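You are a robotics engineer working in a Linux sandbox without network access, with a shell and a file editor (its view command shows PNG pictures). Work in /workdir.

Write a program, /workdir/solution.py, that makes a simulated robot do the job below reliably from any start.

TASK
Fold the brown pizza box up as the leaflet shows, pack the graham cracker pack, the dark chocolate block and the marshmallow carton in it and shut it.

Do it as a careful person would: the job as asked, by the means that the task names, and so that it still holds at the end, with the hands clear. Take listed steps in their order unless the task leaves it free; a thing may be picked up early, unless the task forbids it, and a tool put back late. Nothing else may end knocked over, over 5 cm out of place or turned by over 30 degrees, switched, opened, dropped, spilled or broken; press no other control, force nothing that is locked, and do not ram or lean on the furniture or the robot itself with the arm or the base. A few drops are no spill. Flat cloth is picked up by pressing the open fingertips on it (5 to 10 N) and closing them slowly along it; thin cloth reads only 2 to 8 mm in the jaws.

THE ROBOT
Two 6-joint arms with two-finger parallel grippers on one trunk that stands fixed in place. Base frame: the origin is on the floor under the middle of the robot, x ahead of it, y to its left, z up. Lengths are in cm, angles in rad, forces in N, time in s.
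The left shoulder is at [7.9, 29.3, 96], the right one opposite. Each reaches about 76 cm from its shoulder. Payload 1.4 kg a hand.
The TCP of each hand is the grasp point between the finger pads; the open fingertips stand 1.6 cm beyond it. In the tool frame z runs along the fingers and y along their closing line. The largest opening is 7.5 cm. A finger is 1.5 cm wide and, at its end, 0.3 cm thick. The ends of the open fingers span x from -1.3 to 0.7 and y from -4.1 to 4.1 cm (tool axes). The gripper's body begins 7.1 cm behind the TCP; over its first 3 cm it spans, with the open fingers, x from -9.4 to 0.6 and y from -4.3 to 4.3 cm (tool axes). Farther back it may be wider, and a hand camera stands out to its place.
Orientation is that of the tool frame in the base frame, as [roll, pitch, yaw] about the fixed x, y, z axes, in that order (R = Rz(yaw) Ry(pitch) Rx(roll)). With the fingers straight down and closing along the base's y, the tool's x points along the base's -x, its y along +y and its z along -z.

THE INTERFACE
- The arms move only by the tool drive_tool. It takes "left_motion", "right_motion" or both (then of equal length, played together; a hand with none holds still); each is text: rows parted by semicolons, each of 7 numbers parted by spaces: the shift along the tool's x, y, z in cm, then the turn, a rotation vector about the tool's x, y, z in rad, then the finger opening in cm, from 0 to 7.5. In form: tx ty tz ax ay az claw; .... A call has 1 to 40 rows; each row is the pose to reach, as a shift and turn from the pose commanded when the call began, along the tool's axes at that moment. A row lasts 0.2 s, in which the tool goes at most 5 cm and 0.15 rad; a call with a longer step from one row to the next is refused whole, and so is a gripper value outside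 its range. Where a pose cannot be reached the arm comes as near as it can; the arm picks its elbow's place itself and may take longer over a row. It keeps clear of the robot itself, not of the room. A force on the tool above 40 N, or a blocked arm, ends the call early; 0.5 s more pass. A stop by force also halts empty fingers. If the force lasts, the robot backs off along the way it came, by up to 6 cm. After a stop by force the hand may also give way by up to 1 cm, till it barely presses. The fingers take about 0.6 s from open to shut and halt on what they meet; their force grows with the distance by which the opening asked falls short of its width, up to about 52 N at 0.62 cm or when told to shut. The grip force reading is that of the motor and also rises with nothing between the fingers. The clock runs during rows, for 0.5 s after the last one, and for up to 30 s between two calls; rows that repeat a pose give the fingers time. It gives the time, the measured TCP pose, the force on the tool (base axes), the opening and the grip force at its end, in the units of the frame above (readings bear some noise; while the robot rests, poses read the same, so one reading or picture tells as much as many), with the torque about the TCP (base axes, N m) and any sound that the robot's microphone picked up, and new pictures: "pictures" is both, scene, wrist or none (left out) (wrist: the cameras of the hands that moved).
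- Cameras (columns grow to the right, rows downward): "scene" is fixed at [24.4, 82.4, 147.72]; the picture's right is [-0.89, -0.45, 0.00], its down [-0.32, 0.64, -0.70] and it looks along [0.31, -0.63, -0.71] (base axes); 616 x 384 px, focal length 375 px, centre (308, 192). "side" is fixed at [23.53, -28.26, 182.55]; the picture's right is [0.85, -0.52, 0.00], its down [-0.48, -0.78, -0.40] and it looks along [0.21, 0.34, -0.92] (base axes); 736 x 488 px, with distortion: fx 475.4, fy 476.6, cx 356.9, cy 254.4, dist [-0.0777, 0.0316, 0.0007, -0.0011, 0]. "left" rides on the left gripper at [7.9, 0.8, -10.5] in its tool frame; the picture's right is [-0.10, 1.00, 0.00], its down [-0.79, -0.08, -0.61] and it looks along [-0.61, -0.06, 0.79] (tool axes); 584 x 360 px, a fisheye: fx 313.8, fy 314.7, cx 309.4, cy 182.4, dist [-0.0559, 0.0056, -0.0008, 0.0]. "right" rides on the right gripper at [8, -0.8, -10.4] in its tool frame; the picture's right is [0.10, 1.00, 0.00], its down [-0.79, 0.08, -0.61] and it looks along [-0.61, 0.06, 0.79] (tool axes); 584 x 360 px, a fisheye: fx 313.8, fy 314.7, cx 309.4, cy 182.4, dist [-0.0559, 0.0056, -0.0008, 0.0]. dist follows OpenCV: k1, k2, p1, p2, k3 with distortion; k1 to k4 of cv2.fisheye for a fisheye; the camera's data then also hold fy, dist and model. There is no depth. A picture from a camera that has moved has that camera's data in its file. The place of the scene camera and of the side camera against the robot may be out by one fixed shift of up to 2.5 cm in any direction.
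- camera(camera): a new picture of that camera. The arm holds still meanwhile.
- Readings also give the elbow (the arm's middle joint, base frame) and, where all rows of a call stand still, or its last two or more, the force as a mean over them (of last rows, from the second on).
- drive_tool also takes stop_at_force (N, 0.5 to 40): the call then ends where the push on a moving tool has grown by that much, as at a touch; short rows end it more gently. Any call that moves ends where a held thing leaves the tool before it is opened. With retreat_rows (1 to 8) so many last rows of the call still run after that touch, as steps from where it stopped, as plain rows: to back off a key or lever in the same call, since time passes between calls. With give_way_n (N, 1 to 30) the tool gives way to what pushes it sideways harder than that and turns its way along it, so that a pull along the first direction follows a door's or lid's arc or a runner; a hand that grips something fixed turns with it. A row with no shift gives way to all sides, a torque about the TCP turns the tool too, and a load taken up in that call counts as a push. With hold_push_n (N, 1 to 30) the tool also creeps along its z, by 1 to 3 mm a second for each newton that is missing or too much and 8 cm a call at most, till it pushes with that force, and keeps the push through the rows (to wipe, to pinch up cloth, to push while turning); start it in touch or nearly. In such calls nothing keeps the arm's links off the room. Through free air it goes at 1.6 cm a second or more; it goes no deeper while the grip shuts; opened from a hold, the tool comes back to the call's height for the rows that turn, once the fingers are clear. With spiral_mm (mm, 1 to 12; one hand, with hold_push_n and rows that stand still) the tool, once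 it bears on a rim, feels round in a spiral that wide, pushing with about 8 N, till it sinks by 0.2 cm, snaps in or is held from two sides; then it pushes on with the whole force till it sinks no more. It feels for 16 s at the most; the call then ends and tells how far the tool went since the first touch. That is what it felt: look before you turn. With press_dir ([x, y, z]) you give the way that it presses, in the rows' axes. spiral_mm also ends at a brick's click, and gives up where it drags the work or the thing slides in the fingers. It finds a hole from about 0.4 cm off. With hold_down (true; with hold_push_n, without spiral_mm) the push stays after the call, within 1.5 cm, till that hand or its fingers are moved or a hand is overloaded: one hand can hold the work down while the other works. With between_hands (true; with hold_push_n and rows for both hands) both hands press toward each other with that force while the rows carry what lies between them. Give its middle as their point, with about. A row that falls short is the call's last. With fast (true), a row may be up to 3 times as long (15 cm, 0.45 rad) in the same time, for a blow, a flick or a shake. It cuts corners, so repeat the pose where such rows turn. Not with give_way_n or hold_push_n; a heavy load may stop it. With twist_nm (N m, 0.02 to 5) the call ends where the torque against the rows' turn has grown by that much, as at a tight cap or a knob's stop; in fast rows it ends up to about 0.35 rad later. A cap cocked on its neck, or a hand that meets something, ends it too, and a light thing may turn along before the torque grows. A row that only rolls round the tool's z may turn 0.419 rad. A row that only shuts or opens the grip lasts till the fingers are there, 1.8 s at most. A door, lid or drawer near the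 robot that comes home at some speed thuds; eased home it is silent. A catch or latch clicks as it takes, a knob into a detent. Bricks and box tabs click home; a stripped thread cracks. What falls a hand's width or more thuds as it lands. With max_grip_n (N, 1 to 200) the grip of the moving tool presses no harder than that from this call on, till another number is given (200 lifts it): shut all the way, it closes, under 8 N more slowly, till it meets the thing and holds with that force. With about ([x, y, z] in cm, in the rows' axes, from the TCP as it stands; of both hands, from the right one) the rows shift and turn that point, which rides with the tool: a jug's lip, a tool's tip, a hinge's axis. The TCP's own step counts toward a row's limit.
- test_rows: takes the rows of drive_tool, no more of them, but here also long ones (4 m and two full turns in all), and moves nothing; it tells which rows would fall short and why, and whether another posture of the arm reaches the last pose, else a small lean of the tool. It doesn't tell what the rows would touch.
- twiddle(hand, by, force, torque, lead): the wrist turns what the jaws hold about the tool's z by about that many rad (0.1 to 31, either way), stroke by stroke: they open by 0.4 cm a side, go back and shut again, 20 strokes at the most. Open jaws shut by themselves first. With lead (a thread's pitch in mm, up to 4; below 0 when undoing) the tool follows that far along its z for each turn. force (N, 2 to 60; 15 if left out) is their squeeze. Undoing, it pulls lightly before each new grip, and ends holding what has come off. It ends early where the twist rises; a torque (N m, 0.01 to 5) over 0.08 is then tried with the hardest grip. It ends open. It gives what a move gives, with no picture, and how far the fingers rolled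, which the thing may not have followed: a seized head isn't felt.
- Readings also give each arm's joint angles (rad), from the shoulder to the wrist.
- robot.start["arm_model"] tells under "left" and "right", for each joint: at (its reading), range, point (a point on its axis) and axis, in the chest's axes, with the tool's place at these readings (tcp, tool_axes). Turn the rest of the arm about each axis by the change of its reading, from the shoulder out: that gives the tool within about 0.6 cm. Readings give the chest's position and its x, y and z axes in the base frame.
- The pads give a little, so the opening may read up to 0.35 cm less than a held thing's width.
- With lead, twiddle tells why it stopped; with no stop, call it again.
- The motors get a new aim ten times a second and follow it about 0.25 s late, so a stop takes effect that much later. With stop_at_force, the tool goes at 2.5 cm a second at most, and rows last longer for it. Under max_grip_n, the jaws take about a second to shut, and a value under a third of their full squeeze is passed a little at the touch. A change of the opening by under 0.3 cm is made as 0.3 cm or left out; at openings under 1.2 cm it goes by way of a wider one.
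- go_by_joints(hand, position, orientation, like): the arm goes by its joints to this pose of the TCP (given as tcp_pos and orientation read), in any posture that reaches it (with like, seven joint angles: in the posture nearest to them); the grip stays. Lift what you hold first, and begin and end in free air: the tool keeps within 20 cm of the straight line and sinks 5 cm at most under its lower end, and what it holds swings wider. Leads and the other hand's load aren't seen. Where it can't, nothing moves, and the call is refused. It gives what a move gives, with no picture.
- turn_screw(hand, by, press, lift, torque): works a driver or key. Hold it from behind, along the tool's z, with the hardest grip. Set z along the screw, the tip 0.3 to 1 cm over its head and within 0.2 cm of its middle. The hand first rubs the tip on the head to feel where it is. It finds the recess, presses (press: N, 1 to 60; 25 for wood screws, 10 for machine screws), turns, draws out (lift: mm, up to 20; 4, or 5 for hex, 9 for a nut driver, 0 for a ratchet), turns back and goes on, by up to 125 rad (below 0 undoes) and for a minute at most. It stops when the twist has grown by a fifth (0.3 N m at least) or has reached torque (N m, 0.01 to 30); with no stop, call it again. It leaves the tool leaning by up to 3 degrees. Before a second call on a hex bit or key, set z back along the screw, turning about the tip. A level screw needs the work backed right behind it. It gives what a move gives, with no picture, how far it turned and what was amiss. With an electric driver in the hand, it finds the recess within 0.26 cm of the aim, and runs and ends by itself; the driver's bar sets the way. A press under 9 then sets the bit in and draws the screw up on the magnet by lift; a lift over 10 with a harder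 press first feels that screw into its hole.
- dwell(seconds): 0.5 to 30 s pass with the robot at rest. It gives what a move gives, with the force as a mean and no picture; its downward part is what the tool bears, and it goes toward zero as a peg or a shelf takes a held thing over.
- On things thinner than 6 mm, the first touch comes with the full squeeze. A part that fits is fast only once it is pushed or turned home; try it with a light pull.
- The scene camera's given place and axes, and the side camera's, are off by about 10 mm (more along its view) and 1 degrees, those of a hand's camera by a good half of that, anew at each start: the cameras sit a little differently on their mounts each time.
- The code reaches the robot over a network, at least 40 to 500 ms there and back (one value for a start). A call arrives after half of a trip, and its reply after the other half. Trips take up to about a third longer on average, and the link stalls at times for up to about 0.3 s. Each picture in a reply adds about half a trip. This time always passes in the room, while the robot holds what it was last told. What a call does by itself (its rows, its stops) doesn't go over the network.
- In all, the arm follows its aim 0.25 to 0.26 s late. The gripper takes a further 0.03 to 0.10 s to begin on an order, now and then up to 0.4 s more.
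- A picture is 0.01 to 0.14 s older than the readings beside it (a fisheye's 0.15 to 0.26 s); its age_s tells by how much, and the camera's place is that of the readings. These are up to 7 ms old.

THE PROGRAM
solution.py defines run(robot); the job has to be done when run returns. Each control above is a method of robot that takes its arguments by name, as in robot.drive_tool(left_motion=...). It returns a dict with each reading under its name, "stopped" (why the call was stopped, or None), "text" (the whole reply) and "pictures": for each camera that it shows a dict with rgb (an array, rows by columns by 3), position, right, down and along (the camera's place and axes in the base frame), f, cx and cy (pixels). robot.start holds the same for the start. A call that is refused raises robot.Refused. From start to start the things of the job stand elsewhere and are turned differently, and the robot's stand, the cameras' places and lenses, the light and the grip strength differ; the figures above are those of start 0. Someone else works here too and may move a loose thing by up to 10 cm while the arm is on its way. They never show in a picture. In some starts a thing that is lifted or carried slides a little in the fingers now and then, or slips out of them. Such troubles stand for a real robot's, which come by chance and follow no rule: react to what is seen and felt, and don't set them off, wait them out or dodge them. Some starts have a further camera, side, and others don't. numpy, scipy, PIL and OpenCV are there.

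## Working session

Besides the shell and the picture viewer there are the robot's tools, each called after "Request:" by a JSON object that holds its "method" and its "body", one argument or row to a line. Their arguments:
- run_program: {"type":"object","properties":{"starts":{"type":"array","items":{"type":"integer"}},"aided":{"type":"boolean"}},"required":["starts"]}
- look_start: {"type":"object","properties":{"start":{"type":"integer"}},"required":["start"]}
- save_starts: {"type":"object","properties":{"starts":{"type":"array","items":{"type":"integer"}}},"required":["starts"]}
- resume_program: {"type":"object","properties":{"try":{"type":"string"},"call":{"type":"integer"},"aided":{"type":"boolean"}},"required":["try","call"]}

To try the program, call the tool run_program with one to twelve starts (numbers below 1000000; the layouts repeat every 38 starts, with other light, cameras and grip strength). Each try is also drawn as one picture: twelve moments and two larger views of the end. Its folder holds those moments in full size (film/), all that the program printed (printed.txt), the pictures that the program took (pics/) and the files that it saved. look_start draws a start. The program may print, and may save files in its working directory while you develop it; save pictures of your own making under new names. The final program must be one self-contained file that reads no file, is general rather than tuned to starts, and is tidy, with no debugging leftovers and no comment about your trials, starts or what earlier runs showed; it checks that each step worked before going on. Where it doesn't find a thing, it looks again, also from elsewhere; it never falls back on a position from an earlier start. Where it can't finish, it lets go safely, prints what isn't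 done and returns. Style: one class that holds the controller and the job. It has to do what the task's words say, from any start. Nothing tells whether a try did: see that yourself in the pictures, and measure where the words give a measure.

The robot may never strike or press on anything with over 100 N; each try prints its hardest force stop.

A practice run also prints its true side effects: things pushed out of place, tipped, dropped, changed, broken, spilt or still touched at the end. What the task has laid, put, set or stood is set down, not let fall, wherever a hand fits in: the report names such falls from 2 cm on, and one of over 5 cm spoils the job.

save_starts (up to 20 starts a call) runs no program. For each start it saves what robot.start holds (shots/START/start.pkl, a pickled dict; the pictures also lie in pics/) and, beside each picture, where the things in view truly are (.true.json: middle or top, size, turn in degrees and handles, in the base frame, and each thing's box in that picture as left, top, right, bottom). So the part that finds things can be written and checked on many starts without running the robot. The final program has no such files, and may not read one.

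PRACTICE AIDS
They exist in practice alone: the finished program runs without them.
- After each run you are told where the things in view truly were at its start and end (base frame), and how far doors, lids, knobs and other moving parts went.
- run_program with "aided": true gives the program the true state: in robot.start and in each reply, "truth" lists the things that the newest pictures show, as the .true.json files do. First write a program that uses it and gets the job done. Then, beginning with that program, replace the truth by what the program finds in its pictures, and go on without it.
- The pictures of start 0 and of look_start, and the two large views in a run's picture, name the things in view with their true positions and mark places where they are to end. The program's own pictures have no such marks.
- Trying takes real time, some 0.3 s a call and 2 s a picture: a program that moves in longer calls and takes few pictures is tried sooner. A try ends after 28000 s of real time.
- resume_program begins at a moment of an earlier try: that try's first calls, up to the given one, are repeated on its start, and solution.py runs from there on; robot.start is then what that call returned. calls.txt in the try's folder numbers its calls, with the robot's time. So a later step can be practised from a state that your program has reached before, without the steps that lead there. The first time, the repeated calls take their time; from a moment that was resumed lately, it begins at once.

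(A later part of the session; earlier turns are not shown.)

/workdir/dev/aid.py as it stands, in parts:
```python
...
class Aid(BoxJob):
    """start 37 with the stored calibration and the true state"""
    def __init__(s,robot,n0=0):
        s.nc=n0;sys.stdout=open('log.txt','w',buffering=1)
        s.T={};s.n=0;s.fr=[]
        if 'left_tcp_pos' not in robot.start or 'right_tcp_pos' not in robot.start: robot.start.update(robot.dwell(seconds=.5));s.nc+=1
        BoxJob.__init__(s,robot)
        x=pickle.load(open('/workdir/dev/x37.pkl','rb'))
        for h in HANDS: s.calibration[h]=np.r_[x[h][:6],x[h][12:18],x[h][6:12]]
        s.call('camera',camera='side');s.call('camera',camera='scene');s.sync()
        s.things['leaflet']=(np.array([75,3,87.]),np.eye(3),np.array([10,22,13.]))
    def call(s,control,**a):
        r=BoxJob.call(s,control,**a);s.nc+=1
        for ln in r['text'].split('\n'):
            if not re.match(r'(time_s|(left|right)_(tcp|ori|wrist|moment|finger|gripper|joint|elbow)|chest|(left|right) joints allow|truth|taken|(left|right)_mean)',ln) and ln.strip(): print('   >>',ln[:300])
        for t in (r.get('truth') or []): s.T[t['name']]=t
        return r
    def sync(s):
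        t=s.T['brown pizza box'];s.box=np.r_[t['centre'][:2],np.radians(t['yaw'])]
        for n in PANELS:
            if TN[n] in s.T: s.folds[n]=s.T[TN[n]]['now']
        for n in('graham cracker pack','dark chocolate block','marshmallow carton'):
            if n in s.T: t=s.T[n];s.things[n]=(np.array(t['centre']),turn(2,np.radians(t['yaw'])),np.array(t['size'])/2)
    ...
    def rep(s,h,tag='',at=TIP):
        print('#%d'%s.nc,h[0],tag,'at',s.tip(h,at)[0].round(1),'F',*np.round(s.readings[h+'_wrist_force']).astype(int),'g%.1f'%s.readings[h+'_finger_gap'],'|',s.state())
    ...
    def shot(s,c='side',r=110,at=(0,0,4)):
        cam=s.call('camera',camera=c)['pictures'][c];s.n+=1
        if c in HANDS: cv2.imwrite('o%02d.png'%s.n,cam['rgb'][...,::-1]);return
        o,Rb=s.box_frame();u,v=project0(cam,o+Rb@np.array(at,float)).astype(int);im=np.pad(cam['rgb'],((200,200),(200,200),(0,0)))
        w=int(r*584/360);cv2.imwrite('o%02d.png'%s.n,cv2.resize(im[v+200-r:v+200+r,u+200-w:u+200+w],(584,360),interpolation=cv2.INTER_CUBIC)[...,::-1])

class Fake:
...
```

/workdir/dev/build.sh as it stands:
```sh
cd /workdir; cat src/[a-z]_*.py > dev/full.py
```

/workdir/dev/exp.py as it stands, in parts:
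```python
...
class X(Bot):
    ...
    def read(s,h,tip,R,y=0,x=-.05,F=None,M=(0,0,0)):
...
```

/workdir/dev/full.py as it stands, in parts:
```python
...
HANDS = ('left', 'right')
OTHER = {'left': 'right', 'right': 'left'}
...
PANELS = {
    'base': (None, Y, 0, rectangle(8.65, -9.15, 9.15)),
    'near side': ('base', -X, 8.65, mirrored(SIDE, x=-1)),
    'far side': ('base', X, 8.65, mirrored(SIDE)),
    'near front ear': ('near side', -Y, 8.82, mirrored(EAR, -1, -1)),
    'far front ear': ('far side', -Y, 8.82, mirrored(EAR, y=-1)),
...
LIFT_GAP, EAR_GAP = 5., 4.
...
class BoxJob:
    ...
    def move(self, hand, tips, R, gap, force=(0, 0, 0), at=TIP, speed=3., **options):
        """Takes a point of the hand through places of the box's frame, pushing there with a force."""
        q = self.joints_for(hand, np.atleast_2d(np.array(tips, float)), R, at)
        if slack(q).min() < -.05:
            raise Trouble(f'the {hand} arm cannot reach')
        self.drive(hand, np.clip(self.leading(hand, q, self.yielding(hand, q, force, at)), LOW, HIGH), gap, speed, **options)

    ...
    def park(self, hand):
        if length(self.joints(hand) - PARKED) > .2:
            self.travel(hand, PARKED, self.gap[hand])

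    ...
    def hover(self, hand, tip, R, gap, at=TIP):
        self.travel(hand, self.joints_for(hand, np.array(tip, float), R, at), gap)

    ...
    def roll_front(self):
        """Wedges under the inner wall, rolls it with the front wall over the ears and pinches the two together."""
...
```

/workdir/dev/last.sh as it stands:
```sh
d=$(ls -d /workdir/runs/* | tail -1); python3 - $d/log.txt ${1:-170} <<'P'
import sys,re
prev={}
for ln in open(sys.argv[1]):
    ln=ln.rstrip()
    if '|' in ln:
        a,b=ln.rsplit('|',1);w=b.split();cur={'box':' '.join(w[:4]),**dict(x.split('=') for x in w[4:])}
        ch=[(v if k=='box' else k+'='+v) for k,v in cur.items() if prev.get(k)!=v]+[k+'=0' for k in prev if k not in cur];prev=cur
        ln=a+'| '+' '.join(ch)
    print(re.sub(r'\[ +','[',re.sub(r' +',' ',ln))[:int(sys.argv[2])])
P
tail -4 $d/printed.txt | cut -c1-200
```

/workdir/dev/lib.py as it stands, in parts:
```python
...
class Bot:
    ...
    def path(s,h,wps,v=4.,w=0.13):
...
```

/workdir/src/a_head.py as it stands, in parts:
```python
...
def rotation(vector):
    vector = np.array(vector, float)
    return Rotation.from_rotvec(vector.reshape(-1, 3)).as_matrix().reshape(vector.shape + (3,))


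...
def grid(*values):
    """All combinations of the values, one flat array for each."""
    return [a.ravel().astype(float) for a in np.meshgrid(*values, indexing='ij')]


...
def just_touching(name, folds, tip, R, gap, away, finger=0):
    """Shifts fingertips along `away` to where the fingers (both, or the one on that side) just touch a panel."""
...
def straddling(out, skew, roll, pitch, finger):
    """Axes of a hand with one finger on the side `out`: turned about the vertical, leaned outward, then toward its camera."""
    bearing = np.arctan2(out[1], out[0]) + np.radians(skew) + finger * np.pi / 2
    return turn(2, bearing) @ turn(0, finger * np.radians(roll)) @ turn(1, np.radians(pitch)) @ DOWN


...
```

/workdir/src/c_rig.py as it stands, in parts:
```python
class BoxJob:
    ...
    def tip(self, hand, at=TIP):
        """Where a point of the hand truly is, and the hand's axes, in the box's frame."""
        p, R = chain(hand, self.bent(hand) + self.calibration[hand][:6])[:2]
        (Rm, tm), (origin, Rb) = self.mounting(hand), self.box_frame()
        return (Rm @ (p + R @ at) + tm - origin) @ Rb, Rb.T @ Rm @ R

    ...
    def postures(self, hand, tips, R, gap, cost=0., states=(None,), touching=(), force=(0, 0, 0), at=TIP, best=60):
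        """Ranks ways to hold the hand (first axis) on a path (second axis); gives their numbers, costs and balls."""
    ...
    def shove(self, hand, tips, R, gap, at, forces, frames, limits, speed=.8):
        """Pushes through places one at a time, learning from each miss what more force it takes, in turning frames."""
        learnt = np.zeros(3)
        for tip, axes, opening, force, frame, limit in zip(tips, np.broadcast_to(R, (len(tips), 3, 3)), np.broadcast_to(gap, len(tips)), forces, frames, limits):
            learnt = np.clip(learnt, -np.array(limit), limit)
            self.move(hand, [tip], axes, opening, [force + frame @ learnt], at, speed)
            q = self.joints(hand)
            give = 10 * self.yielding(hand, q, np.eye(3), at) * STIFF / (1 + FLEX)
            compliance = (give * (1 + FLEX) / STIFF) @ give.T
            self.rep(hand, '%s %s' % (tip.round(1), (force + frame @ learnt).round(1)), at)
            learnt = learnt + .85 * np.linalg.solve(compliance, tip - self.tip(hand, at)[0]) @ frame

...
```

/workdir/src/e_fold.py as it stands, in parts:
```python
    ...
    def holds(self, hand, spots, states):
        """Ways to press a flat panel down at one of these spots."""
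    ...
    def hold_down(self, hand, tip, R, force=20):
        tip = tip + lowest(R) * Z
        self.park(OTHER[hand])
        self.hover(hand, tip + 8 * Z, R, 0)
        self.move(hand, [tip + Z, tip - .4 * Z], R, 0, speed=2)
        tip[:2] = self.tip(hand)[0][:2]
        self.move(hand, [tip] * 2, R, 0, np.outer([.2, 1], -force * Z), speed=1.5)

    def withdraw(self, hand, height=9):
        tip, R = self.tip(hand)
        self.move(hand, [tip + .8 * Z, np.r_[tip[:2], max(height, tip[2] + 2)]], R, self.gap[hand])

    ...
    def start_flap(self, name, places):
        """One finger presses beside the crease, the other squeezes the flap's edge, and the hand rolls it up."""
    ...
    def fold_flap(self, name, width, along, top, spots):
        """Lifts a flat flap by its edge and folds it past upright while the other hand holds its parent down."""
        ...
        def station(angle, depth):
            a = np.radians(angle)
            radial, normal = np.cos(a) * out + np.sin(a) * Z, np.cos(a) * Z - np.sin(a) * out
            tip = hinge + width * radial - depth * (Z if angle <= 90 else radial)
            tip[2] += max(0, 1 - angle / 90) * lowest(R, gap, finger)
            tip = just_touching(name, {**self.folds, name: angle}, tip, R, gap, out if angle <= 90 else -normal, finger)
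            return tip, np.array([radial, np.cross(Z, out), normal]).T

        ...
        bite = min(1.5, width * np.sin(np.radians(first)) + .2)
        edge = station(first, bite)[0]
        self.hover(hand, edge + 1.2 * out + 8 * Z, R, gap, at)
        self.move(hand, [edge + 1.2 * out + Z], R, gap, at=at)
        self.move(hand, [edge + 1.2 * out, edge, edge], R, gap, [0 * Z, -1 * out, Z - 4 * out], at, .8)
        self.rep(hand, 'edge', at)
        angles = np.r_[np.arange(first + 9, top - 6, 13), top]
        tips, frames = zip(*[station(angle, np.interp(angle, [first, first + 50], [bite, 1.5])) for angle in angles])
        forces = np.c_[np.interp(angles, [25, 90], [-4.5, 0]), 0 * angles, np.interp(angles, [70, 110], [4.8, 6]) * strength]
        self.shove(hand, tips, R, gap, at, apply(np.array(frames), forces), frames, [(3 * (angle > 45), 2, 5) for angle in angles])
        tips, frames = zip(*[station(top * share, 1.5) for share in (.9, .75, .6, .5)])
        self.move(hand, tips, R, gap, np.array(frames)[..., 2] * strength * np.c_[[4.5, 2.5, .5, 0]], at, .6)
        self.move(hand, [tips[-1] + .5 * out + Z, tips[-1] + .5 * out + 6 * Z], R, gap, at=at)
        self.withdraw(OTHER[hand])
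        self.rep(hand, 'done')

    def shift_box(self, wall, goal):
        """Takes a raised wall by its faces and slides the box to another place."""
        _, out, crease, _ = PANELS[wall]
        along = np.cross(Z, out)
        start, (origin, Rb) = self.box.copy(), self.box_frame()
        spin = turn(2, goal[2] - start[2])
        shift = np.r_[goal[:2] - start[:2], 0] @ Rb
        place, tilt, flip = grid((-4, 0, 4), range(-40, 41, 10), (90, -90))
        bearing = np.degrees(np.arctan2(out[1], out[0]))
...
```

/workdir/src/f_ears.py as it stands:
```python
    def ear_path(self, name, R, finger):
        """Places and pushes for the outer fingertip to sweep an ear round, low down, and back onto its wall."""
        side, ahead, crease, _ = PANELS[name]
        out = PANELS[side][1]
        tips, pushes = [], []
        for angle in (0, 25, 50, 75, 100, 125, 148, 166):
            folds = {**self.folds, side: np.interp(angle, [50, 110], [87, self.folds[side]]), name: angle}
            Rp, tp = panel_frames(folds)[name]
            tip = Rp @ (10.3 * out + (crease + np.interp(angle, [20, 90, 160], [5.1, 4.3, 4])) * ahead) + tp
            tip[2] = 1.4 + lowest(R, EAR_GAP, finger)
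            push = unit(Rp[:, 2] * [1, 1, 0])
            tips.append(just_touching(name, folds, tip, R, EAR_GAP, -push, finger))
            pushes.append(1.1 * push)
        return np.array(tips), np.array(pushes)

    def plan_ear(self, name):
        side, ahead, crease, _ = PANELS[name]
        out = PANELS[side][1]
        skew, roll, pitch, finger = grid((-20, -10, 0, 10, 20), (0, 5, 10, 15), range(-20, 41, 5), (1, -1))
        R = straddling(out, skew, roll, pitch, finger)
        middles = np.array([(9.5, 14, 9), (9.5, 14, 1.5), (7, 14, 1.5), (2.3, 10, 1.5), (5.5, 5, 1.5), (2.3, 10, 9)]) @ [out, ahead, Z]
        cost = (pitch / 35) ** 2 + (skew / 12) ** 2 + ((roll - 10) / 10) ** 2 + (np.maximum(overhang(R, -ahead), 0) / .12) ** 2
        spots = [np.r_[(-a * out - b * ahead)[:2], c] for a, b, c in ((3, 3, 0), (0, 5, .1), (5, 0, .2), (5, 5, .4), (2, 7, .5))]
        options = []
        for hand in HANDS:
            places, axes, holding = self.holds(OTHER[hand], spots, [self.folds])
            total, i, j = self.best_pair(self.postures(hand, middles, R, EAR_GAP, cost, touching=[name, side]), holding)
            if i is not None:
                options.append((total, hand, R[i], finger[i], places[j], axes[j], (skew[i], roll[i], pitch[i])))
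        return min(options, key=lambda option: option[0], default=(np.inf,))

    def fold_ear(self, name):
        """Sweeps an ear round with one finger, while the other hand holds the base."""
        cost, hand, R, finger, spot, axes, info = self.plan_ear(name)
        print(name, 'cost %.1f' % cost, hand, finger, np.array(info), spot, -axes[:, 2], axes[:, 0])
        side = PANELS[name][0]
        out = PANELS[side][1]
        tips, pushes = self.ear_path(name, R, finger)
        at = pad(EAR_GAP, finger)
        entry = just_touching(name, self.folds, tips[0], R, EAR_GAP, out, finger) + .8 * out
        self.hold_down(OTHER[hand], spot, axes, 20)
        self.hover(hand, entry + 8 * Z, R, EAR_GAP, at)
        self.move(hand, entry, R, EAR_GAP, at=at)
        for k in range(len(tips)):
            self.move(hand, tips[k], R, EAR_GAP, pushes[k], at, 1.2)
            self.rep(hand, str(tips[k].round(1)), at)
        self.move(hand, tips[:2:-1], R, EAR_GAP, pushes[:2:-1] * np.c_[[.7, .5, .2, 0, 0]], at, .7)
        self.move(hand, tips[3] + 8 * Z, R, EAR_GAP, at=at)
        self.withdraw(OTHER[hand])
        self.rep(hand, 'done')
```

Request:
{"method": "resume_program", "body": {
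  "try": "runs/037_start37",
  "call": 110,
  "aided": true
}}

```text
start 37: the program ran to its end; ended at 324 s after 46 calls; force stops 0; side effects: none; picture: runs/040_start37/film.png
truly, at the start (base frame, cm): brown pizza box middle [46.6, 2.2, 74.1], turned 2.0 degrees; graham cracker pack middle [22.1, -27.0, 75.1], turned -92.0 degrees; brown pizza box inside top [46.6, 2.4, 74.3], turned 2.0 degrees; dark chocolate block middle [40.6, -22.0, 74.8], turned -162.0 degrees; marshmallow carton middle [40.9, -37.2, 75.3], turned -142.0 degrees; brown pizza box left side middle [35.2, 1.8, 74.1], turned to -0.0 degrees (shut 90.0, open 0.0); brown pizza box left front ear middle [35.6, -9.9, 74.1], turned to -0.0 degrees (shut 90.0, open 0.0); brown pizza box left back ear middle [34.9, 13.6, 74.1], turned to 0.0 degrees (shut 90.0, open 0.0); brown pizza box front wall middle [47.0, -9.7, 74.1], turned to -0.0 degrees (shut 90.0, open 0.0); brown pizza box wall top middle [47.1, -12.8, 74.1], turned to -0.0 degrees (shut 90.0, open 0.0); brown pizza box inner wall middle [47.2, -15.9, 74.1], turned to -0.0 degrees (shut 90.0, open 0.0); brown pizza box back wall middle [46.3, 14.1, 74.1], turned to -0.0 degrees (shut 90.0, open 0.0); brown pizza box left lid wing middle [35.6, 25.5, 74.1], turned to 0.0 degrees (shut 90.0, open 0.0); brown pizza box right side middle [58.1, 2.5, 74.1], turned to -0.0 degrees (shut 90.0, open 0.0); brown pizza box right front ear middle [58.4, -9.2, 74.1], turned to -0.0 degrees (shut 90.0, open 0.0); brown pizza box lid middle [46.0, 25.5, 74.1], turned to 0.0 degrees (shut 90.0, open 0.0)
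truly, at the end (base frame, cm): brown pizza box middle [38.9, 9.8, 74.2], turned -1.0 degrees; graham cracker pack middle [22.1, -27.0, 75.1], turned -92.0 degrees; brown pizza box inside top [38.9, 10.0, 74.3], turned -1.0 degrees; dark chocolate block middle [40.7, -22.1, 74.8], turned -163.0 degrees; marshmallow carton middle [40.9, -37.2, 75.3], turned -142.0 degrees; brown pizza box left lid wing middle [29.1, 33.7, 74.2], turned to 0.0 degrees (shut 90.0, open 0.0); brown pizza box lid flap middle [39.7, 44.1, 74.2], turned to 0.0 degrees (shut 90.0, open 0.0); brown pizza box lid middle [39.5, 33.1, 74.2], turned to -0.0 degrees (shut 90.0, open 0.0); brown pizza box left back ear middle [28.9, 21.8, 76.4], turned to -0.1 degrees (shut 90.0, open 0.0); brown pizza box back wall middle [39.2, 21.7, 74.2], turned to 0.0 degrees (shut 90.0, open 0.0); brown pizza box right lid wing middle [49.8, 33.2, 74.2], turned to 0.0 degrees (shut 90.0, open 0.0); brown pizza box right back ear middle [49.4, 21.3, 76.4], turned to -0.0 degrees (shut 90.0, open 0.0); brown pizza box left side middle [28.6, 10.1, 76.4], turned to 55.0 degrees (shut 90.0, open 0.0)
truly, parts that move: brown pizza box left side turns from 90 (shut) to 0 (open) degrees: -0 at the start, -0 to 62.9 on the way, 55 at the end; brown pizza box left front ear turns from 90 (shut) to 0 (open) degrees: -0 at the start, -0 to 161.2 on the way, 92.2 at the end; brown pizza box left back ear turns from 90 (shut) to 0 (open) degrees: 0 at the start, -0.1 to 0 on the way, -0.1 at the end; brown pizza box front wall turns from 90 (shut) to 0 (open) degrees: -0 at the start, -0.1 to 117.9 on the way, 54.2 at the end; brown pizza box wall top turns from 90 (shut) to 0 (open) degrees: -0 at the start, -0 to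 76.2 on the way, 61.9 at the end; brown pizza box inner wall turns from 90 (shut) to 0 (open) degrees: -0 at the start, -0.1 to 25.7 on the way, 10.8 at the end; brown pizza box back wall turns from 90 (shut) to 0 (open) degrees: -0 at the start, -0 to -0 on the way, 0 at the end; brown pizza box left lid wing turns from 90 (shut) to 0 (open) degrees: 0 at the start, 0 to 0 on the way, 0 at the end
```

```bash
cd /workdir; bash dev/last.sh
```

```text
inner wall start 0.9 right [-2. -15.15 0.3 ] 0.0 10.0 -1.0
#117 r land 2.8 at [-1.9 -15. 0.4] F 0 0 4 g6.4 | 38.8 10.0 y-1 t0 ns=63 fs=59 nfe=89 ffe=90
#119 r shut 2.2 at [-2.2 -15.1 0.1] F 2 2 28 g5.6 | 38.8 9.8 y-1 t0 nfe=88
#120 r top -31.2 at [-2. -15.2 0.7] F -1 -6 26 g5.5 | ffe=96 wt=9 iw=26
#123 r left at [-2.1 -18.3 8.6] F -3 -3 -1 g6.4 | ffe=90 iw=8 wt=0
front cost 0.1 right 0.0 0.0 -1.0 [0. 3. 0.3] [-0.04 0.2 0.98] [-0.87 -0.49 0.07]
#129 r edge at [0.2 -20.2 0.2] F 2 -4 0 g5.1 | iw=9
#130 r [0. -19.9 1.7] [0. 4.3 0.3] at [0.2 -19.3 1.9] F 3 -3 0 g5.1 | fw=6 wt=5 iw=14
#131 r [0. -19. 3.2] [-0.1 2.6 0.8] at [0.1 -18.5 3.3] F 1 -1 -1 g5.0 | fw=12 wt=7 iw=16
#132 r [0. -17.7 4.7] [-0.3 1.4 1.3] at [0.2 -17.7 4.6] F 2 -2 -3 g5.1 | fw=17 wt=9 iw=19
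#133 r [0. -16.1 6.1] [-0.6 1.7 1.3] at [0. -16.4 6. ] F 1 -3 -2 g5.1 | fw=28 wt=10 iw=20
#134 r [0. -14.2 7.8] [-0.7 2.3 1.3] at [-0. -13.9 8. ] F 0 -3 -1 g5.0 | fw=48 iw=19
#135 r [0. -12.1 8.8] [-0.6 2.1 1.1] at [-0. -11.6 9.1] F -3 -3 0 g5.0 | fw=66 wt=7 iw=16
#136 r [0. -9.4 9.3] [-0.5 2. 0.3] at [-0.3 -9. 9.7] F -2 -2 1 g5.0 | fw=82
#137 r [0. -6.7 8.9] [-0.1 2.1 -1.6] at [-0.3 -6.7 8.9] F -3 -4 1 g5.0 | fs=60 nfe=106 ffe=106 fw=97
#138 r [0. -5.7 7.9] [0.3 2.1 -3.7] at [-0.3 -5.5 8.3] F -2 -4 4 g5.0 | ns=62 nfe=121 ffe=118 fw=102 wt=12 iw=22
#139 r [0. -5.3 6.8] [0.7 2.1 -5.6] at [-0.1 -4.6 7.6] F -4 -2 6 g5.0 | ns=61 fs=59 nfe=136 ffe=132 fw=106 wt=19 iw=25
#140 r closed at [-0. -4.7 7.2] F 3 2 5 g0.0 | ns=60 fs=58 nfe=148 ffe=144 fw=110 iw=23
#142 r 90 38 [0. -7.1 4. ] at [-0. -3.4 8.4] F -1 4 10 g5.5 | ns=58 nfe=146 ffe=145 fw=111 wt=37
#143 r 105 30 [0. -7.1 3.5] at [-0. -3.3 7.7] F -2 0 10 g4.9 | fs=57 nfe=148 ffe=147 fw=112 wt=40 iw=21
#144 r 120 23 [0. -7.3 3.1] at [0.1 -3.1 6.9] F -6 -3 9 g4.3 | ns=56 fs=56 nfe=151 ffe=151 fw=113 wt=50 iw=20
#145 r 135 16 [0. -7.6 2.7] at [0.1 -3.1 6.1] F -3 -1 8 g3.5 | ns=55 fs=55 nfe=153 ffe=153 fw=114 wt=57
#146 r 150 9 [0. -7.9 2.4] at [0.2 -3.3 5.5] F -6 -4 8 g2.7 | ns=54 fs=54 nfe=155 ffe=155 fw=116 wt=64 iw=19
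#147 r 165 3 [0. -8.4 2.3] at [0.2 -3.5 4.9] F -6 -3 8 g1.9 | ns=53 fs=53 nfe=157 ffe=157 fw=117 wt=67
#148 r 176 0 [0. -8.7 2.2] at [0.2 -3.6 4.5] F -7 -3 6 g1.1 | ns=52 fs=52 nfe=158 ffe=158 wt=70
#149 r shut at [0.4 -4. 4. ] F -1 1 7 g0.0 | nfe=161 ffe=161 fw=118 wt=76
#152 r done at [-0.1 -9. 9.4] F 2 1 0 g4.0 | 38.9 9.8 y-1 t0 ns=55 fs=54 nfe=92 ffe=92 fw=54 wt=62 iw=11
```

```bash
cd /workdir; cat > solution.py <<'E'
import sys
sys.path.insert(0,'/workdir/dev')
from aid import *
def run(robot):
    b=Aid(robot,72);h='left';b.park('right')
    def pose(a,r=3.):
        t=np.radians(a);rad=np.cos(t)*X+np.sin(t)*Z
        return 8.65*X+.15*Z+r*rad,straddling(X,0,90-a,0,-1)
    def go(As,gap,off=0,F=0,speed=.8,**k):
        P=[pose(a) for a in As];n=np.array([np.cos(np.radians(a))*Z-np.sin(np.radians(a))*X for a in As])
        b.move(h,np.array([p for p,_ in P])+off*n,np.array([R for _,R in P]),gap,F*n,speed=speed,**k)
    p,R=pose(85);b.hover(h,p+7*Z,R,5);b.move(h,p,R,5)
    def cycle(top,wait,F):
        go([88]*3,0,max_grip_n=45);b.rep(h,'grip')
        go(np.linspace(95,top,5),0,F=F);b.rep(h,'top %d'%top)
        if wait: b.call('dwell',seconds=wait);b.rep(h,'waited')
        for a in np.linspace(top,85,5)[1:]:
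            go([a],0,speed=.5);b.rep(h,'back %d M %s'%(a,b.readings[h+'_moment']))
        go([85]*4,3,off=0,speed=.3);b.rep(h,'open')
    cycle(135,0,0);cycle(135,25,0);cycle(135,0,0);cycle(150,0,3);cycle(150,20,6)
E
```

```text
(no output)
```

Request:
{"method": "resume_program", "body": {
  "try": "runs/034_start37",
  "call": 72,
  "aided": true
}}

```text
start 37: the program ran to its end; ended at 313 s after 44 calls; force stops 0; side effects: none; picture: runs/041_start37/film.png
truly, at the start (base frame, cm): brown pizza box middle [46.6, 2.2, 74.1], turned 2.0 degrees; graham cracker pack middle [22.1, -27.0, 75.1], turned -92.0 degrees; brown pizza box inside top [46.6, 2.4, 74.3], turned 2.0 degrees; dark chocolate block middle [40.6, -22.0, 74.8], turned -162.0 degrees; marshmallow carton middle [40.9, -37.2, 75.3], turned -142.0 degrees; brown pizza box left side middle [35.2, 1.8, 74.1], turned to -0.0 degrees (shut 90.0, open 0.0); brown pizza box left front ear middle [35.6, -9.9, 74.1], turned to -0.0 degrees (shut 90.0, open 0.0); brown pizza box left back ear middle [34.9, 13.6, 74.1], turned to 0.0 degrees (shut 90.0, open 0.0); brown pizza box front wall middle [47.0, -9.7, 74.1], turned to -0.0 degrees (shut 90.0, open 0.0); brown pizza box wall top middle [47.1, -12.8, 74.1], turned to -0.0 degrees (shut 90.0, open 0.0); brown pizza box inner wall middle [47.2, -15.9, 74.1], turned to -0.0 degrees (shut 90.0, open 0.0); brown pizza box back wall middle [46.3, 14.1, 74.1], turned to -0.0 degrees (shut 90.0, open 0.0); brown pizza box left lid wing middle [35.6, 25.5, 74.1], turned to 0.0 degrees (shut 90.0, open 0.0); brown pizza box right side middle [58.1, 2.5, 74.1], turned to -0.0 degrees (shut 90.0, open 0.0); brown pizza box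 right front ear middle [58.4, -9.2, 74.1], turned to -0.0 degrees (shut 90.0, open 0.0); brown pizza box lid middle [46.0, 25.5, 74.1], turned to 0.0 degrees (shut 90.0, open 0.0)
truly, at the end (base frame, cm): brown pizza box middle [39.0, 9.4, 74.2], turned -1.0 degrees; graham cracker pack middle [22.1, -27.0, 75.1], turned -92.0 degrees; brown pizza box inside top [39.0, 9.5, 74.3], turned -1.0 degrees; dark chocolate block middle [40.7, -22.1, 74.8], turned -163.0 degrees; marshmallow carton middle [40.9, -37.2, 75.3], turned -142.0 degrees; brown pizza box right side middle [47.8, 9.1, 76.9], turned to 85.9 degrees (shut 90.0, open 0.0); brown pizza box right back ear middle [48.8, 20.8, 76.8], turned to -15.0 degrees (shut 90.0, open 0.0); brown pizza box right front ear middle [48.3, -2.5, 76.8], turned to -14.7 degrees (shut 90.0, open 0.0); brown pizza box back wall middle [39.2, 21.3, 74.2], turned to -0.1 degrees (shut 90.0, open 0.0); brown pizza box front wall middle [38.7, -2.6, 74.2], turned to 0.5 degrees (shut 90.0, open 0.0); brown pizza box wall top middle [38.6, -5.7, 74.2], turned to 0.0 degrees (shut 90.0, open 0.0); brown pizza box left side middle [29.3, 9.6, 76.7], turned to 69.3 degrees (shut 90.0, open 0.0); brown pizza box inner wall middle [38.5, -8.7, 74.2], turned to -0.0 degrees (shut 90.0, open 0.0); brown pizza box left back ear middle [29.6, 21.3, 76.7], turned to -0.1 degrees (shut 90.0, open 0.0); brown pizza box left front ear middle [29.1, -2.2, 76.7], turned to -0.1 degrees (shut 90.0, open 0.0); brown pizza box right lid wing middle [49.9, 32.8, 74.2], turned to 0.0 degrees (shut 90.0, open 0.0)
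truly, parts that move: brown pizza box left side turns from 90 (shut) to 0 (open) degrees: -0 at the start, -0 to 70.3 on the way, 69.3 at the end; brown pizza box left front ear turns from 90 (shut) to 0 (open) degrees: -0 at the start, -0.1 to -0 on the way, -0.1 at the end; brown pizza box left back ear turns from 90 (shut) to 0 (open) degrees: 0 at the start, -0.1 to 0 on the way, -0.1 at the end; brown pizza box front wall turns from 90 (shut) to 0 (open) degrees: -0 at the start, -0 to 0.5 on the way, 0.5 at the end; brown pizza box wall top turns from 90 (shut) to 0 (open) degrees: -0 at the start, -0 to -0 on the way, 0 at the end; brown pizza box inner wall turns from 90 (shut) to 0 (open) degrees: -0 at the start, -0 to -0 on the way, -0 at the end; brown pizza box back wall turns from 90 (shut) to 0 (open) degrees: -0 at the start, -0.8 to 0.3 on the way, -0.1 at the end; brown pizza box left lid wing turns from 90 (shut) to 0 (open) degrees: 0 at the start, 0 to 0 on the way, 0 at the end
```

```bash
cd /workdir; bash dev/last.sh
```

```text
#80 l grip at [8.4 -0.1 3.5] F 2 0 2 g0.2 | 38.6 9.9 y-2 t0 ns=70 fs=87
#81 l top 135 at [6.6 0. 2.5] F 1 0 2 g0.2 | 39.3 9.9 y-1 t0 fs=134
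#82 l back 122 M [0.18, -0.06, 0.16] at [7.2 -0.2 2.9] F -5 1 2 g0.2 | 39.2 9.6 y-1 t0 fs=123
#83 l back 110 M [-0.15, -0.01, -0.07] at [7.6 -0.2 3.3] F -6 3 2 g0.2 | 39.0 9.7 y-1 t0 fs=110
#84 l back 97 M [-0.05, -0.05, 0.03] at [8.3 -0.1 3.4] F -3 2 1 g0.2 | 39.0 9.6 y-1 t0 fs=98
#85 l back 85 M [-0.03, -0.07, 0.03] at [8.9 -0.2 3.5] F -5 1 1 g0.2 | fs=86
#86 l open at [9. -0.1 3.4] F -1 0 0 g3.0 | 38.7 9.6 y-2 t0 fs=74
#87 l grip at [8.8 -0.2 3.4] F 2 -1 1 g0.2 | 39.0 9.6 y-1 t0 fs=88
#88 l top 135 at [6.7 0. 2.5] F 0 0 1 g0.2 | 39.2 9.8 y-1 t0 fs=134
#89 l waited at [6.6 0. 2.5] F 1 0 1 g0.2 | 39.1 9.8 y-1 t0
#90 l back 122 M [0.1, -0.03, 0.05] at [7.2 -0.2 2.8] F -3 1 0 g0.2 | 39.2 9.5 y-1 t0 fs=123
#91 l back 110 M [0.01, -0.02, -0.09] at [7.6 -0.2 3.2] F -6 2 2 g0.2 | 38.9 9.5 y-1 t0 fs=110
#92 l back 97 M [-0.08, -0.03, 0.06] at [8.3 -0.2 3.3] F -5 1 0 g0.2 | 39.0 9.4 y-1 t0 fs=98
#93 l back 85 M [-0.02, 0.02, 0.0] at [8.9 -0.2 3.5] F -4 0 0 g0.2 | 38.9 9.4 y-1 t0 fs=86 bw=-1
#94 l open at [8.9 -0.1 3.1] F 0 0 0 g3.0 | 38.7 9.4 y-1 t0 fs=80 bw=0
#95 l grip at [8.7 -0. 3.2] F 3 -2 0 g0.2 | 38.8 9.5 y-1 t0 fs=88
#96 l top 135 at [6.5 0.2 2.3] F 1 0 4 g0.2 | 38.9 9.7 y-1 t0 fs=134
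#97 l back 122 M [-0.11, -0.01, -0.19] at [7. -0.1 2.6] F -2 3 0 g0.2 | 38.9 9.5 y-1 t0 fs=123
#98 l back 110 M [0.08, -0.03, 0.08] at [7.6 0.1 3.1] F -4 2 0 g0.2 | 38.8 9.6 y-1 t0 fs=110
#99 l back 97 M [-0.05, -0.06, 0.04] at [8.2 -0. 3.3] F -6 1 1 g0.2 | 38.8 9.5 y-1 t0 fs=97 bw=-1
#100 l back 85 M [0.08, 0.06, 0.09] at [8.9 -0.1 3.3] F 6 -2 0 g0.2 | 38.9 9.4 y-1 t0 fs=85 bw=0
#101 l open at [8.9 -0. 3.2] F 1 1 -1 g3.0 | 38.7 9.4 y-1 t0 fs=80
#102 l grip at [8.6 -0. 3.2] F 1 -1 0 g0.2 | 38.7 9.5 y-1 t0 fs=88
#103 l top 150 at [5.7 -0.4 2. ] F -1 0 12 g0.3 | 38.4 9.5 y-2 t0 fs=144 ffe=-11 fbe=-11
#104 l back 133 M [-0.06, -0.01, 0.01] at [6.4 0.1 2.2] F -1 0 0 g0.2 | 38.7 9.5 y-1 t0 fs=133 ffe=-5 fbe=-5
#105 l back 117 M [0.02, -0.01, 0.08] at [7.1 -0. 2.9] F -2 1 1 g0.2 | 38.8 9.5 y-1 t0 fs=117
#106 l back 101 M [0.0, -0.01, 0.01] at [8. -0. 3.2] F -4 1 1 g0.2 | 38.8 9.4 y-1 t0 fs=101
#107 l back 85 M [0.03, -0.03, 0.06] at [8.8 -0.1 3.2] F -3 1 0 g0.2 | fs=86 bw=-1
#108 l open at [8.9 -0.1 3.2] F 0 0 1 g3.0 | fs=83 bw=0
#109 l grip at [8.7 -0. 3.1] F 2 -2 1 g0.2 | fs=88
#110 l top 150 at [5.4 -0.8 2.1] F -2 2 16 g0.3 | 38.0 9.0 y-3 t0 ns=69 fs=145 ffe=-16 fbe=-16
#111 l waited at [5.3 -0.7 1.8] F -4 2 12 g0.2 | fs=149 ffe=-30 fbe=-30
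#112 l back 133 M [-0.03, -0.02, -0.03] at [6.5 -0.2 2.2] F -1 0 0 g0.2 | 38.7 9.3 y-2 t0 fs=134 ffe=-15 fbe=-15
#113 l back 117 M [-0.07, 0.02, -0.08] at [7.2 -0. 2.9] F -4 3 0 g0.2 | 38.8 9.4 y-1 t0 fs=117
#114 l back 101 M [-0.05, -0.04, 0.03] at [7.9 -0.2 3.3] F -2 0 0 g0.2 | 38.8 9.3 y-1 t1 fs=101 bw=-1
#115 l back 85 M [0.03, -0.02, 0.02] at [8.9 0. 3.2] F -3 0 0 g0.2 | 39.0 9.4 y-1 t0 fs=86
#116 l open at [9. -0. 3.1] F 1 0 0 g3.0 | bw=0
```

```bash
cd /workdir; python3 - <<'E'
s=open('src/e_fold.py').read()
old=s[s.index("        tips, frames = zip(*[station(top * share"):s.index("        self.move(hand, [tips[-1] + .5 * out + Z")]
new='''        self.call('dwell', seconds=25)
        self.rep(hand, 'held', at)
        tips, frames = zip(*[station(top * share, 1.5) for share in (.92, .82, .72, .62, .53)])
        self.move(hand, tips, R, gap, np.array(frames)[..., 2] * strength * np.c_[[4, 3, 2, 1, 0]], at, .4)
'''
s=s.replace(old,new)
s=s.replace("np.interp(angles, [70, 110], [4.8, 6])","np.interp(angles, [10, 60, 110, 130, 140], [3, 4, 5, 5, 7])")
s=s.replace('''    def shift_box(''','''    def wall_grips(self, hand, wall, places):
        """Ways to take a raised side by its faces, at one of these places along it."""
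        _, out, crease, _ = PANELS[wall]
        place, pitch, finger = grid(range(len(places)), range(-40, 46, 5), (1, -1))
        R = straddling(out, 0, 2, pitch, finger)
        tips = (crease + .1) * out + np.array(places)[place.astype(int), None] * Y + 3 * Z
        return tips, R, self.postures(hand, np.stack([tips + 7 * Z, tips], 1), R, 3.5, (pitch / 45) ** 2 + .3 * place, touching=PANELS, force=-12 * Z)

    def take_wall(self, hand, wall, tip, R, press):
        out = PANELS[wall][1]
        self.park(OTHER[hand])
        self.hover(hand, tip + .4 * out + 7 * Z, R, 4.5)
        self.move(hand, tip + .4 * out, R, 4.5)
        self.move(hand, [tip] * 4, R, 0, max_grip_n=40)
        self.rep(hand, 'gripped')
        if press:
            self.move(hand, self.tip(hand)[0], R, 0, -press * Z)

    def leave_wall(self, hand, tip, R):
        self.move(hand, [tip, tip, tip], R, [0, 1.6, 4.5], speed=.8, max_grip_n=200)
        self.move(hand, tip + 7 * Z, R, 4.5)

    def shift_box(''')
open('src/e_fold.py','w').write(s)
s=open('src/f_ears.py').read()
s=s.replace("side: np.interp(angle, [50, 110], [87, self.folds[side]])","side: 88")
s=s.replace("""        spots = [np.r_[(-a * out - b * ahead)[:2], c] for a, b, c in ((3, 3, 0), (0, 5, .1), (5, 0, .2), (5, 5, .4), (2, 7, .5))]
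""","")
s=s.replace("self.holds(OTHER[hand], spots, [self.folds])","self.wall_grips(OTHER[hand], side, -ahead[1] * np.array([5, 3.5]))")
s=s.replace("(0, 5, 10, 15)","(0, 5, 10)").replace("((roll - 10) / 10)","((roll - 5) / 10)")
s=s.replace("        self.hold_down(OTHER[hand], spot, axes, 20)\n","        self.take_wall(OTHER[hand], side, spot, axes, 10)\n")
s=s.replace("just_touching(name, self.folds, tips[0], R, EAR_GAP, out, finger) + .8 * out","tips[0] + 1.3 * out")
s=s.replace("        self.withdraw(OTHER[hand])\n","        self.leave_wall(OTHER[hand], spot, axes)\n")
s=s.replace("""        for k in range(len(tips)):
            self.move(hand, tips[k], R, EAR_GAP, pushes[k], at, 1.2)
            self.rep(hand, str(tips[k].round(1)), at)
""","""        self.move(hand, tips, R, EAR_GAP, pushes, at, 1)
        self.rep(hand, str(tips[-1].round(1)), at)
""")
open('src/f_ears.py','w').write(s)
s=open('src/c_rig.py').read()
s=s.replace("            self.rep(hand, '%s %s' % (tip.round(1), (force + frame @ learnt).round(1)), at)\n","            self.talk and self.rep(hand, '%s %s' % (tip.round(1), (force + frame @ learnt).round(1)), at)\n")
open('src/c_rig.py','w').write(s)
E
sed -i 's/s.T={};s.n=0;/s.talk=0;s.T={};s.n=0;/' dev/aid.py
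bash dev/build.sh
cat > solution.py <<'E'
import sys
sys.path.insert(0,'/workdir/dev')
from aid import *
def run(robot):
    b=Aid(robot,14)
    b.fold_flap('near side',5.5,0*Y,141,[(3,0,0),(6,0,.3),(4,3,.5),(4,-3,.5)]);b.sync()
    b.shift_box('near side',[38,10,0]);b.sync()
    b.start_flap('far side',(0,-4,4));b.sync()
    b.fold_flap('far side',5.5,0*Y,141,[(-1,0,0),(-3,0,.2),(-2,-4,.5),(-2,4,.5)]);b.sync()
    b.start_flap('inner wall',(-2,));b.sync()
    b.fold_ear('near front ear');b.sync()
    b.fold_ear('far front ear');b.sync()
    b.talk=1;b.roll_front()
    b.park('left');b.park('right');b.shot();b.shot('scene',70)
E
```

```text
(no output)
```

Request:
{"method": "resume_program", "body": {
  "try": "runs/033_start37",
  "call": 14,
  "aided": true
}}

```text
start 37: the program crashed; ended at 181 s after 53 calls; force stops 0; side effects: snack box is still touched; snack box right side is still touched; picture: runs/042_start37/film.png
truly, at the start (base frame, cm): brown pizza box middle [46.6, 2.2, 74.1], turned 2.0 degrees; graham cracker pack middle [22.1, -27.0, 75.1], turned -92.0 degrees; brown pizza box inside top [46.6, 2.4, 74.3], turned 2.0 degrees; dark chocolate block middle [40.6, -22.0, 74.8], turned -162.0 degrees; marshmallow carton middle [40.9, -37.2, 75.3], turned -142.0 degrees; brown pizza box left side middle [35.2, 1.8, 74.1], turned to -0.0 degrees (shut 90.0, open 0.0); brown pizza box left front ear middle [35.6, -9.9, 74.1], turned to -0.0 degrees (shut 90.0, open 0.0); brown pizza box left back ear middle [34.9, 13.6, 74.1], turned to 0.0 degrees (shut 90.0, open 0.0); brown pizza box front wall middle [47.0, -9.7, 74.1], turned to -0.0 degrees (shut 90.0, open 0.0); brown pizza box wall top middle [47.1, -12.8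, 74.1], turned to -0.0 degrees (shut 90.0, open 0.0); brown pizza box inner wall middle [47.2, -15.9, 74.1], turned to -0.0 degrees (shut 90.0, open 0.0); brown pizza box back wall middle [46.3, 14.1, 74.1], turned to -0.0 degrees (shut 90.0, open 0.0); brown pizza box left lid wing middle [35.6, 25.5, 74.1], turned to 0.0 degrees (shut 90.0, open 0.0); brown pizza box right side middle [58.1, 2.5, 74.1], turned to -0.0 degrees (shut 90.0, open 0.0); brown pizza box right front ear middle [58.4, -9.2, 74.1], turned to -0.0 degrees (shut 90.0, open 0.0); brown pizza box lid middle [46.0, 25.5, 74.1], turned to 0.0 degrees (shut 90.0, open 0.0)
truly, at the end (base frame, cm): brown pizza box middle [38.7, 4.3, 74.1], turned -9.0 degrees; graham cracker pack middle [22.1, -27.0, 75.1], turned -92.0 degrees; brown pizza box inside top [38.8, 4.4, 74.3], turned -9.0 degrees; dark chocolate block middle [40.7, -22.2, 74.8], turned -165.0 degrees; marshmallow carton middle [40.9, -37.2, 75.3], turned -142.0 degrees; brown pizza box right side middle [47.9, 2.7, 76.8], turned to 76.4 degrees (shut 90.0, open 0.0); brown pizza box left side middle [28.1, 6.0, 75.9], turned to 38.0 degrees (shut 90.0, open 0.0); brown pizza box right front ear middle [46.0, -8.9, 76.8], turned to 0.1 degrees (shut 90.0, open 0.0); brown pizza box back wall middle [40.7, 16.0, 74.1], turned to 0.0 degrees (shut 90.0, open 0.0); brown pizza box front wall middle [36.8, -7.5, 74.2], turned to 0.0 degrees (shut 90.0, open 0.0); brown pizza box right back ear middle [49.8, 14.3, 76.8], turned to 0.1 degrees (shut 90.0, open 0.0); brown pizza box left back ear middle [30.0, 17.6, 75.8], turned to 0.0 degrees (shut 90.0, open 0.0); brown pizza box left front ear middle [26.1, -5.6, 75.8], turned to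 0.0 degrees (shut 90.0, open 0.0); brown pizza box wall top middle [36.3, -10.6, 74.2], turned to 0.0 degrees (shut 90.0, open 0.0); brown pizza box inner wall middle [35.8, -13.6, 74.2], turned to 0.0 degrees (shut 90.0, open 0.0); brown pizza box lid middle [42.6, 27.3, 74.1], turned to -0.0 degrees (shut 90.0, open 0.0)
truly, parts that move: brown pizza box left side turns from 90 (shut) to 0 (open) degrees: -0 at the start, -0 to 92.8 on the way, 38 at the end; brown pizza box left front ear turns from 90 (shut) to 0 (open) degrees: -0 at the start, -0 to -0 on the way, 0 at the end; brown pizza box left back ear turns from 90 (shut) to 0 (open) degrees: 0 at the start, 0 to 0 on the way, 0 at the end; brown pizza box front wall turns from 90 (shut) to 0 (open) degrees: -0 at the start, -0 to 0.2 on the way, 0 at the end; brown pizza box wall top turns from 90 (shut) to 0 (open) degrees: -0 at the start, -0 to 0.1 on the way, 0 at the end; brown pizza box inner wall turns from 90 (shut) to 0 (open) degrees: -0 at the start, -0 to -0 on the way, 0 at the end; brown pizza box back wall turns from 90 (shut) to 0 (open) degrees: -0 at the start, -0 to -0 on the way, 0 at the end; brown pizza box left lid wing turns from 90 (shut) to 0 (open) degrees: 0 at the start, 0 to 0 on the way, 0 at the end
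Traceback (most recent call last):
  File "solution.py", line 9, in run
    b.fold_flap('far side',5.5,0*Y,141,[(-1,0,0),(-3,0,.2),(-2,-4,.5),(-2,4,.5)]);b.sync()
    ~~~~~~~~~~~^^^^^^^^^^^^^^^^^^^^^^^^^^^^^^^^^^^^^^^^^^^^^^^^^^^^^^^^^^^^^^^^^^
  File "/workdir/dev/full.py", line 628, in fold_flap
    self.shove(hand, tips, R, gap, at, apply(np.array(frames), forces), frames, [(3 * (angle > 45), 2, 5) for angle in angles])
    ~~~~~~~~~~^^^^^^^^^^^^^^^^^^^^^^^^^^^^^^^^^^^^^^^^^^^^^^^^^^^^^^^^^^^^^^^^^^^^^^^^^^^^^^^^^^^^^^^^^^^^^^^^^^^^^^^^^^^^^^^^^
  File "/workdir/dev/full.py", line 477, in shove
    self.move(hand, [tip], axes, opening, [force + frame @ learnt], at, speed)
    ~~~~~~~~~^^^^^^^^^^^^^^^^^^^^^^^^^^^^^^^^^^^^^^^^^^^^^^^^^^^^^^^^^^^^^^^^^
  File "/workdir/dev/full.py", line 470, in move
    self.drive(hand, np.clip(self.leading(hand, q, self.yielding(hand, q, force, at)), LOW, HIGH), gap, speed, **options)
    ~~~~~~~~~~^^^^^^^^^^^^^^^^^^^^^^^^^^^^^^^^^^^^^^^^^^^^^^^^^^^^^^^^^^^^^^^^^^^^^^^^^^^^^^^^^^^^^^^^^^^^^^^^^^^^^^^^^^^
  File "/workdir/dev/aid.py", line 37, in drive
    try: BoxJob.drive(s,h,q,*a,**k)
         ~~~~~~~~~~~~^^^^^^^^^^^^^^
  File "/workdir/dev/full.py", line 461, in drive
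    raise Trouble(f'the {hand} arm stopped: {reply["stopped"] or "out of reach"}')
full.Trouble: the right arm stopped: out of reach
```

```bash
cd /workdir; bash dev/last.sh
```

```text
near side cost 3.7 right 1.0 [0. 20. 20.] [4. 3. 0.3] [-0.1 0.56 0.82] [-0.47 0.7 -0.54]
#25 r edge at [-14. -0.1 0.3] F -6 -2 0 g5.0 | 46.5 2.1 y1 t0 ns=10
#36 r held at [-8.3 -0.5 1.3] F -6 1 2 g5.0 | 47.5 2.1 y3 t0 ns=76
#39 r done at [-8.2 -0. 10.6] F -1 0 -1 g5.0 | ns=49
shift 0.0 left 0.0 -90.0 0.0
#43 l gripped at [-8.7 -0.2 3. ] F 5 -4 -1 g0.7 | ns=45
#44 l moved at [-17.6 8.7 3.2] F 2 -2 0 g0.0 | 40.7 4.4 y-10 t0 ns=39
#45 l left at [-9.3 0. 9.8] F 4 -2 -1 g4.5 | 38.5 4.4 y-10 t0 ns=38
far side start 3.2 right [7.45 -4. 0.3 ] -10.0 10.0 -1.0
#48 r land 2.1 at [7.7 -4. 0.4] F -7 -5 1 g7.5 | 
#50 r shut 2.0 at [7.8 -3.7 0.5] F 3 2 27 g6.6 | 38.7 4.3 y-10 t0
#51 r top -24.3 at [7. -3.5 0.3] F 1 1 16 g4.6 | fs=4
#54 r left at [11.3 -4.5 8. ] F -2 -2 -1 g7.5 | 38.8 4.3 y-9 t0
far side cost 6.8 right -1.0 [-10. 20. 40.] [-3. 0. 0.3] [-0.1 0.18 0.98] [0.51 0.86 -0.1 ]
#61 r edge at [14. 0. 0.6] F -6 -5 2 g5.0 | fs=5
 >> right hand out of reach, approached as far as the arm can: row 2 (row 2: the arm would meet the other arm; short by 0.8 cm and 0.017 rad)
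#67 r STOP at [6.9 0.3 4.7] F 6 0 2 g5.0 | 38.7 4.3 y-9 t0 fs=76
q left [0.04 -0.01 0.09 0.09 -0.05 0.04]
         ~~~~~~~~~~~~^^^^^^^^^^^^^^
  File "/workdir/dev/full.py", line 461, in drive
    raise Trouble(f'the {hand} arm stopped: {reply["stopped"] or "out of reach"}')
full.Trouble: the right arm stopped: out of reach
```

```bash
cd /workdir; cat > dev/t22.py <<'E'
from aid import *
b=BoxJob(Fake())
for box in ((46.6,2.2,0),(53,22,.45),(50,12,-.5),(46,10,0),(38,10,0),(38,10,.4),(38,10,-.4),(38,20,0),(38,20,-.4),(46,20,0),(46,20,-.5),(46,5,.5),(31,14,0)):
    b.box=np.array(box,float);row=[]
    for n in('near side','far side'):
      out=PANELS[n][1]
      for hand in HANDS:
        place,pitch,finger=grid((-4,0,4),range(-45,46,5),(1,-1));best='-'
        for top in (141,130,115,100):
            A=np.radians([70,90,top])
            R=np.stack([rotation(np.cross(out,Z)*(a-np.pi/2))@straddling(out,0,0,pitch,finger) for a in A],1)
            tips=np.stack([8.65*out+place[:,None]*Y+3*(np.cos(a)*out+np.sin(a)*Z) for a in A],1)
            i,c,_=b.postures(hand,tips,R,0.3,(pitch/45)**2,touching=PANELS,best=2)
            if len(c) and c[0]<6: best='%d c%.1f p%d f%d'%(top,c[0],pitch[i[0]],finger[i[0]]);break
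        row.append('%s %s %-18s'%(n[0],hand[0],best))
    print('%-16s'%(box,),*row)
E
cd dev; python3 t22.py
```

```text
(46.6, 2.2, 0)   n l 130 c0.8 p40 f-1   n r 130 c0.8 p40 f1    f l -                  f r -                 
(53, 22, 0.45)   n l 141 c4.3 p45 f-1   n r -                  f l -                  f r -                 
(50, 12, -0.5)   n l 115 c0.5 p-25 f-1  n r 141 c0.6 p35 f1    f l -                  f r 141 c2.0 p45 f-1  
(46, 10, 0)      n l 130 c0.5 p-30 f1   n r 130 c1.0 p45 f1    f l -                  f r -                 
(38, 10, 0)      n l 141 c0.6 p35 f-1   n r 141 c0.6 p35 f1    f l 141 c0.1 p-15 f-1  f r 141 c3.0 p45 f-1  
(38, 10, 0.4)    n l 141 c0.1 p15 f-1   n r 130 c3.3 p-40 f-1  f l 141 c0.0 p5 f1     f r -                 
(38, 10, -0.4)   n l 130 c0.4 p-25 f1   n r 141 c0.4 p30 f1    f l -                  f r 141 c0.3 p25 f-1  
(38, 20, 0)      n l 141 c1.0 p-25 f1   n r 141 c1.9 p45 f1    f l 141 c0.1 p-15 f-1  f r -                 
(38, 20, -0.4)   n l 141 c3.6 p-25 f-1  n r 141 c0.6 p35 f1    f l 141 c1.2 p-20 f1   f r 141 c0.6 p35 f-1  
(46, 20, 0)      n l 130 c1.0 p-30 f1   n r 115 c1.0 p45 f1    f l -                  f r -                 
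(46, 20, -0.5)   n l 130 c0.8 p-30 f-1  n r 141 c0.6 p35 f1    f l -                  f r 141 c1.9 p45 f-1  
(46, 5, 0.5)     n l 141 c0.2 p20 f-1   n r 115 c3.0 p-40 f-1  f l 141 c0.3 p25 f1    f r -                 
(31, 14, 0)      n l -                  n r -                  f l 141 c0.0 p-5 f1    f r 141 c1.7 p40 f-1  
```

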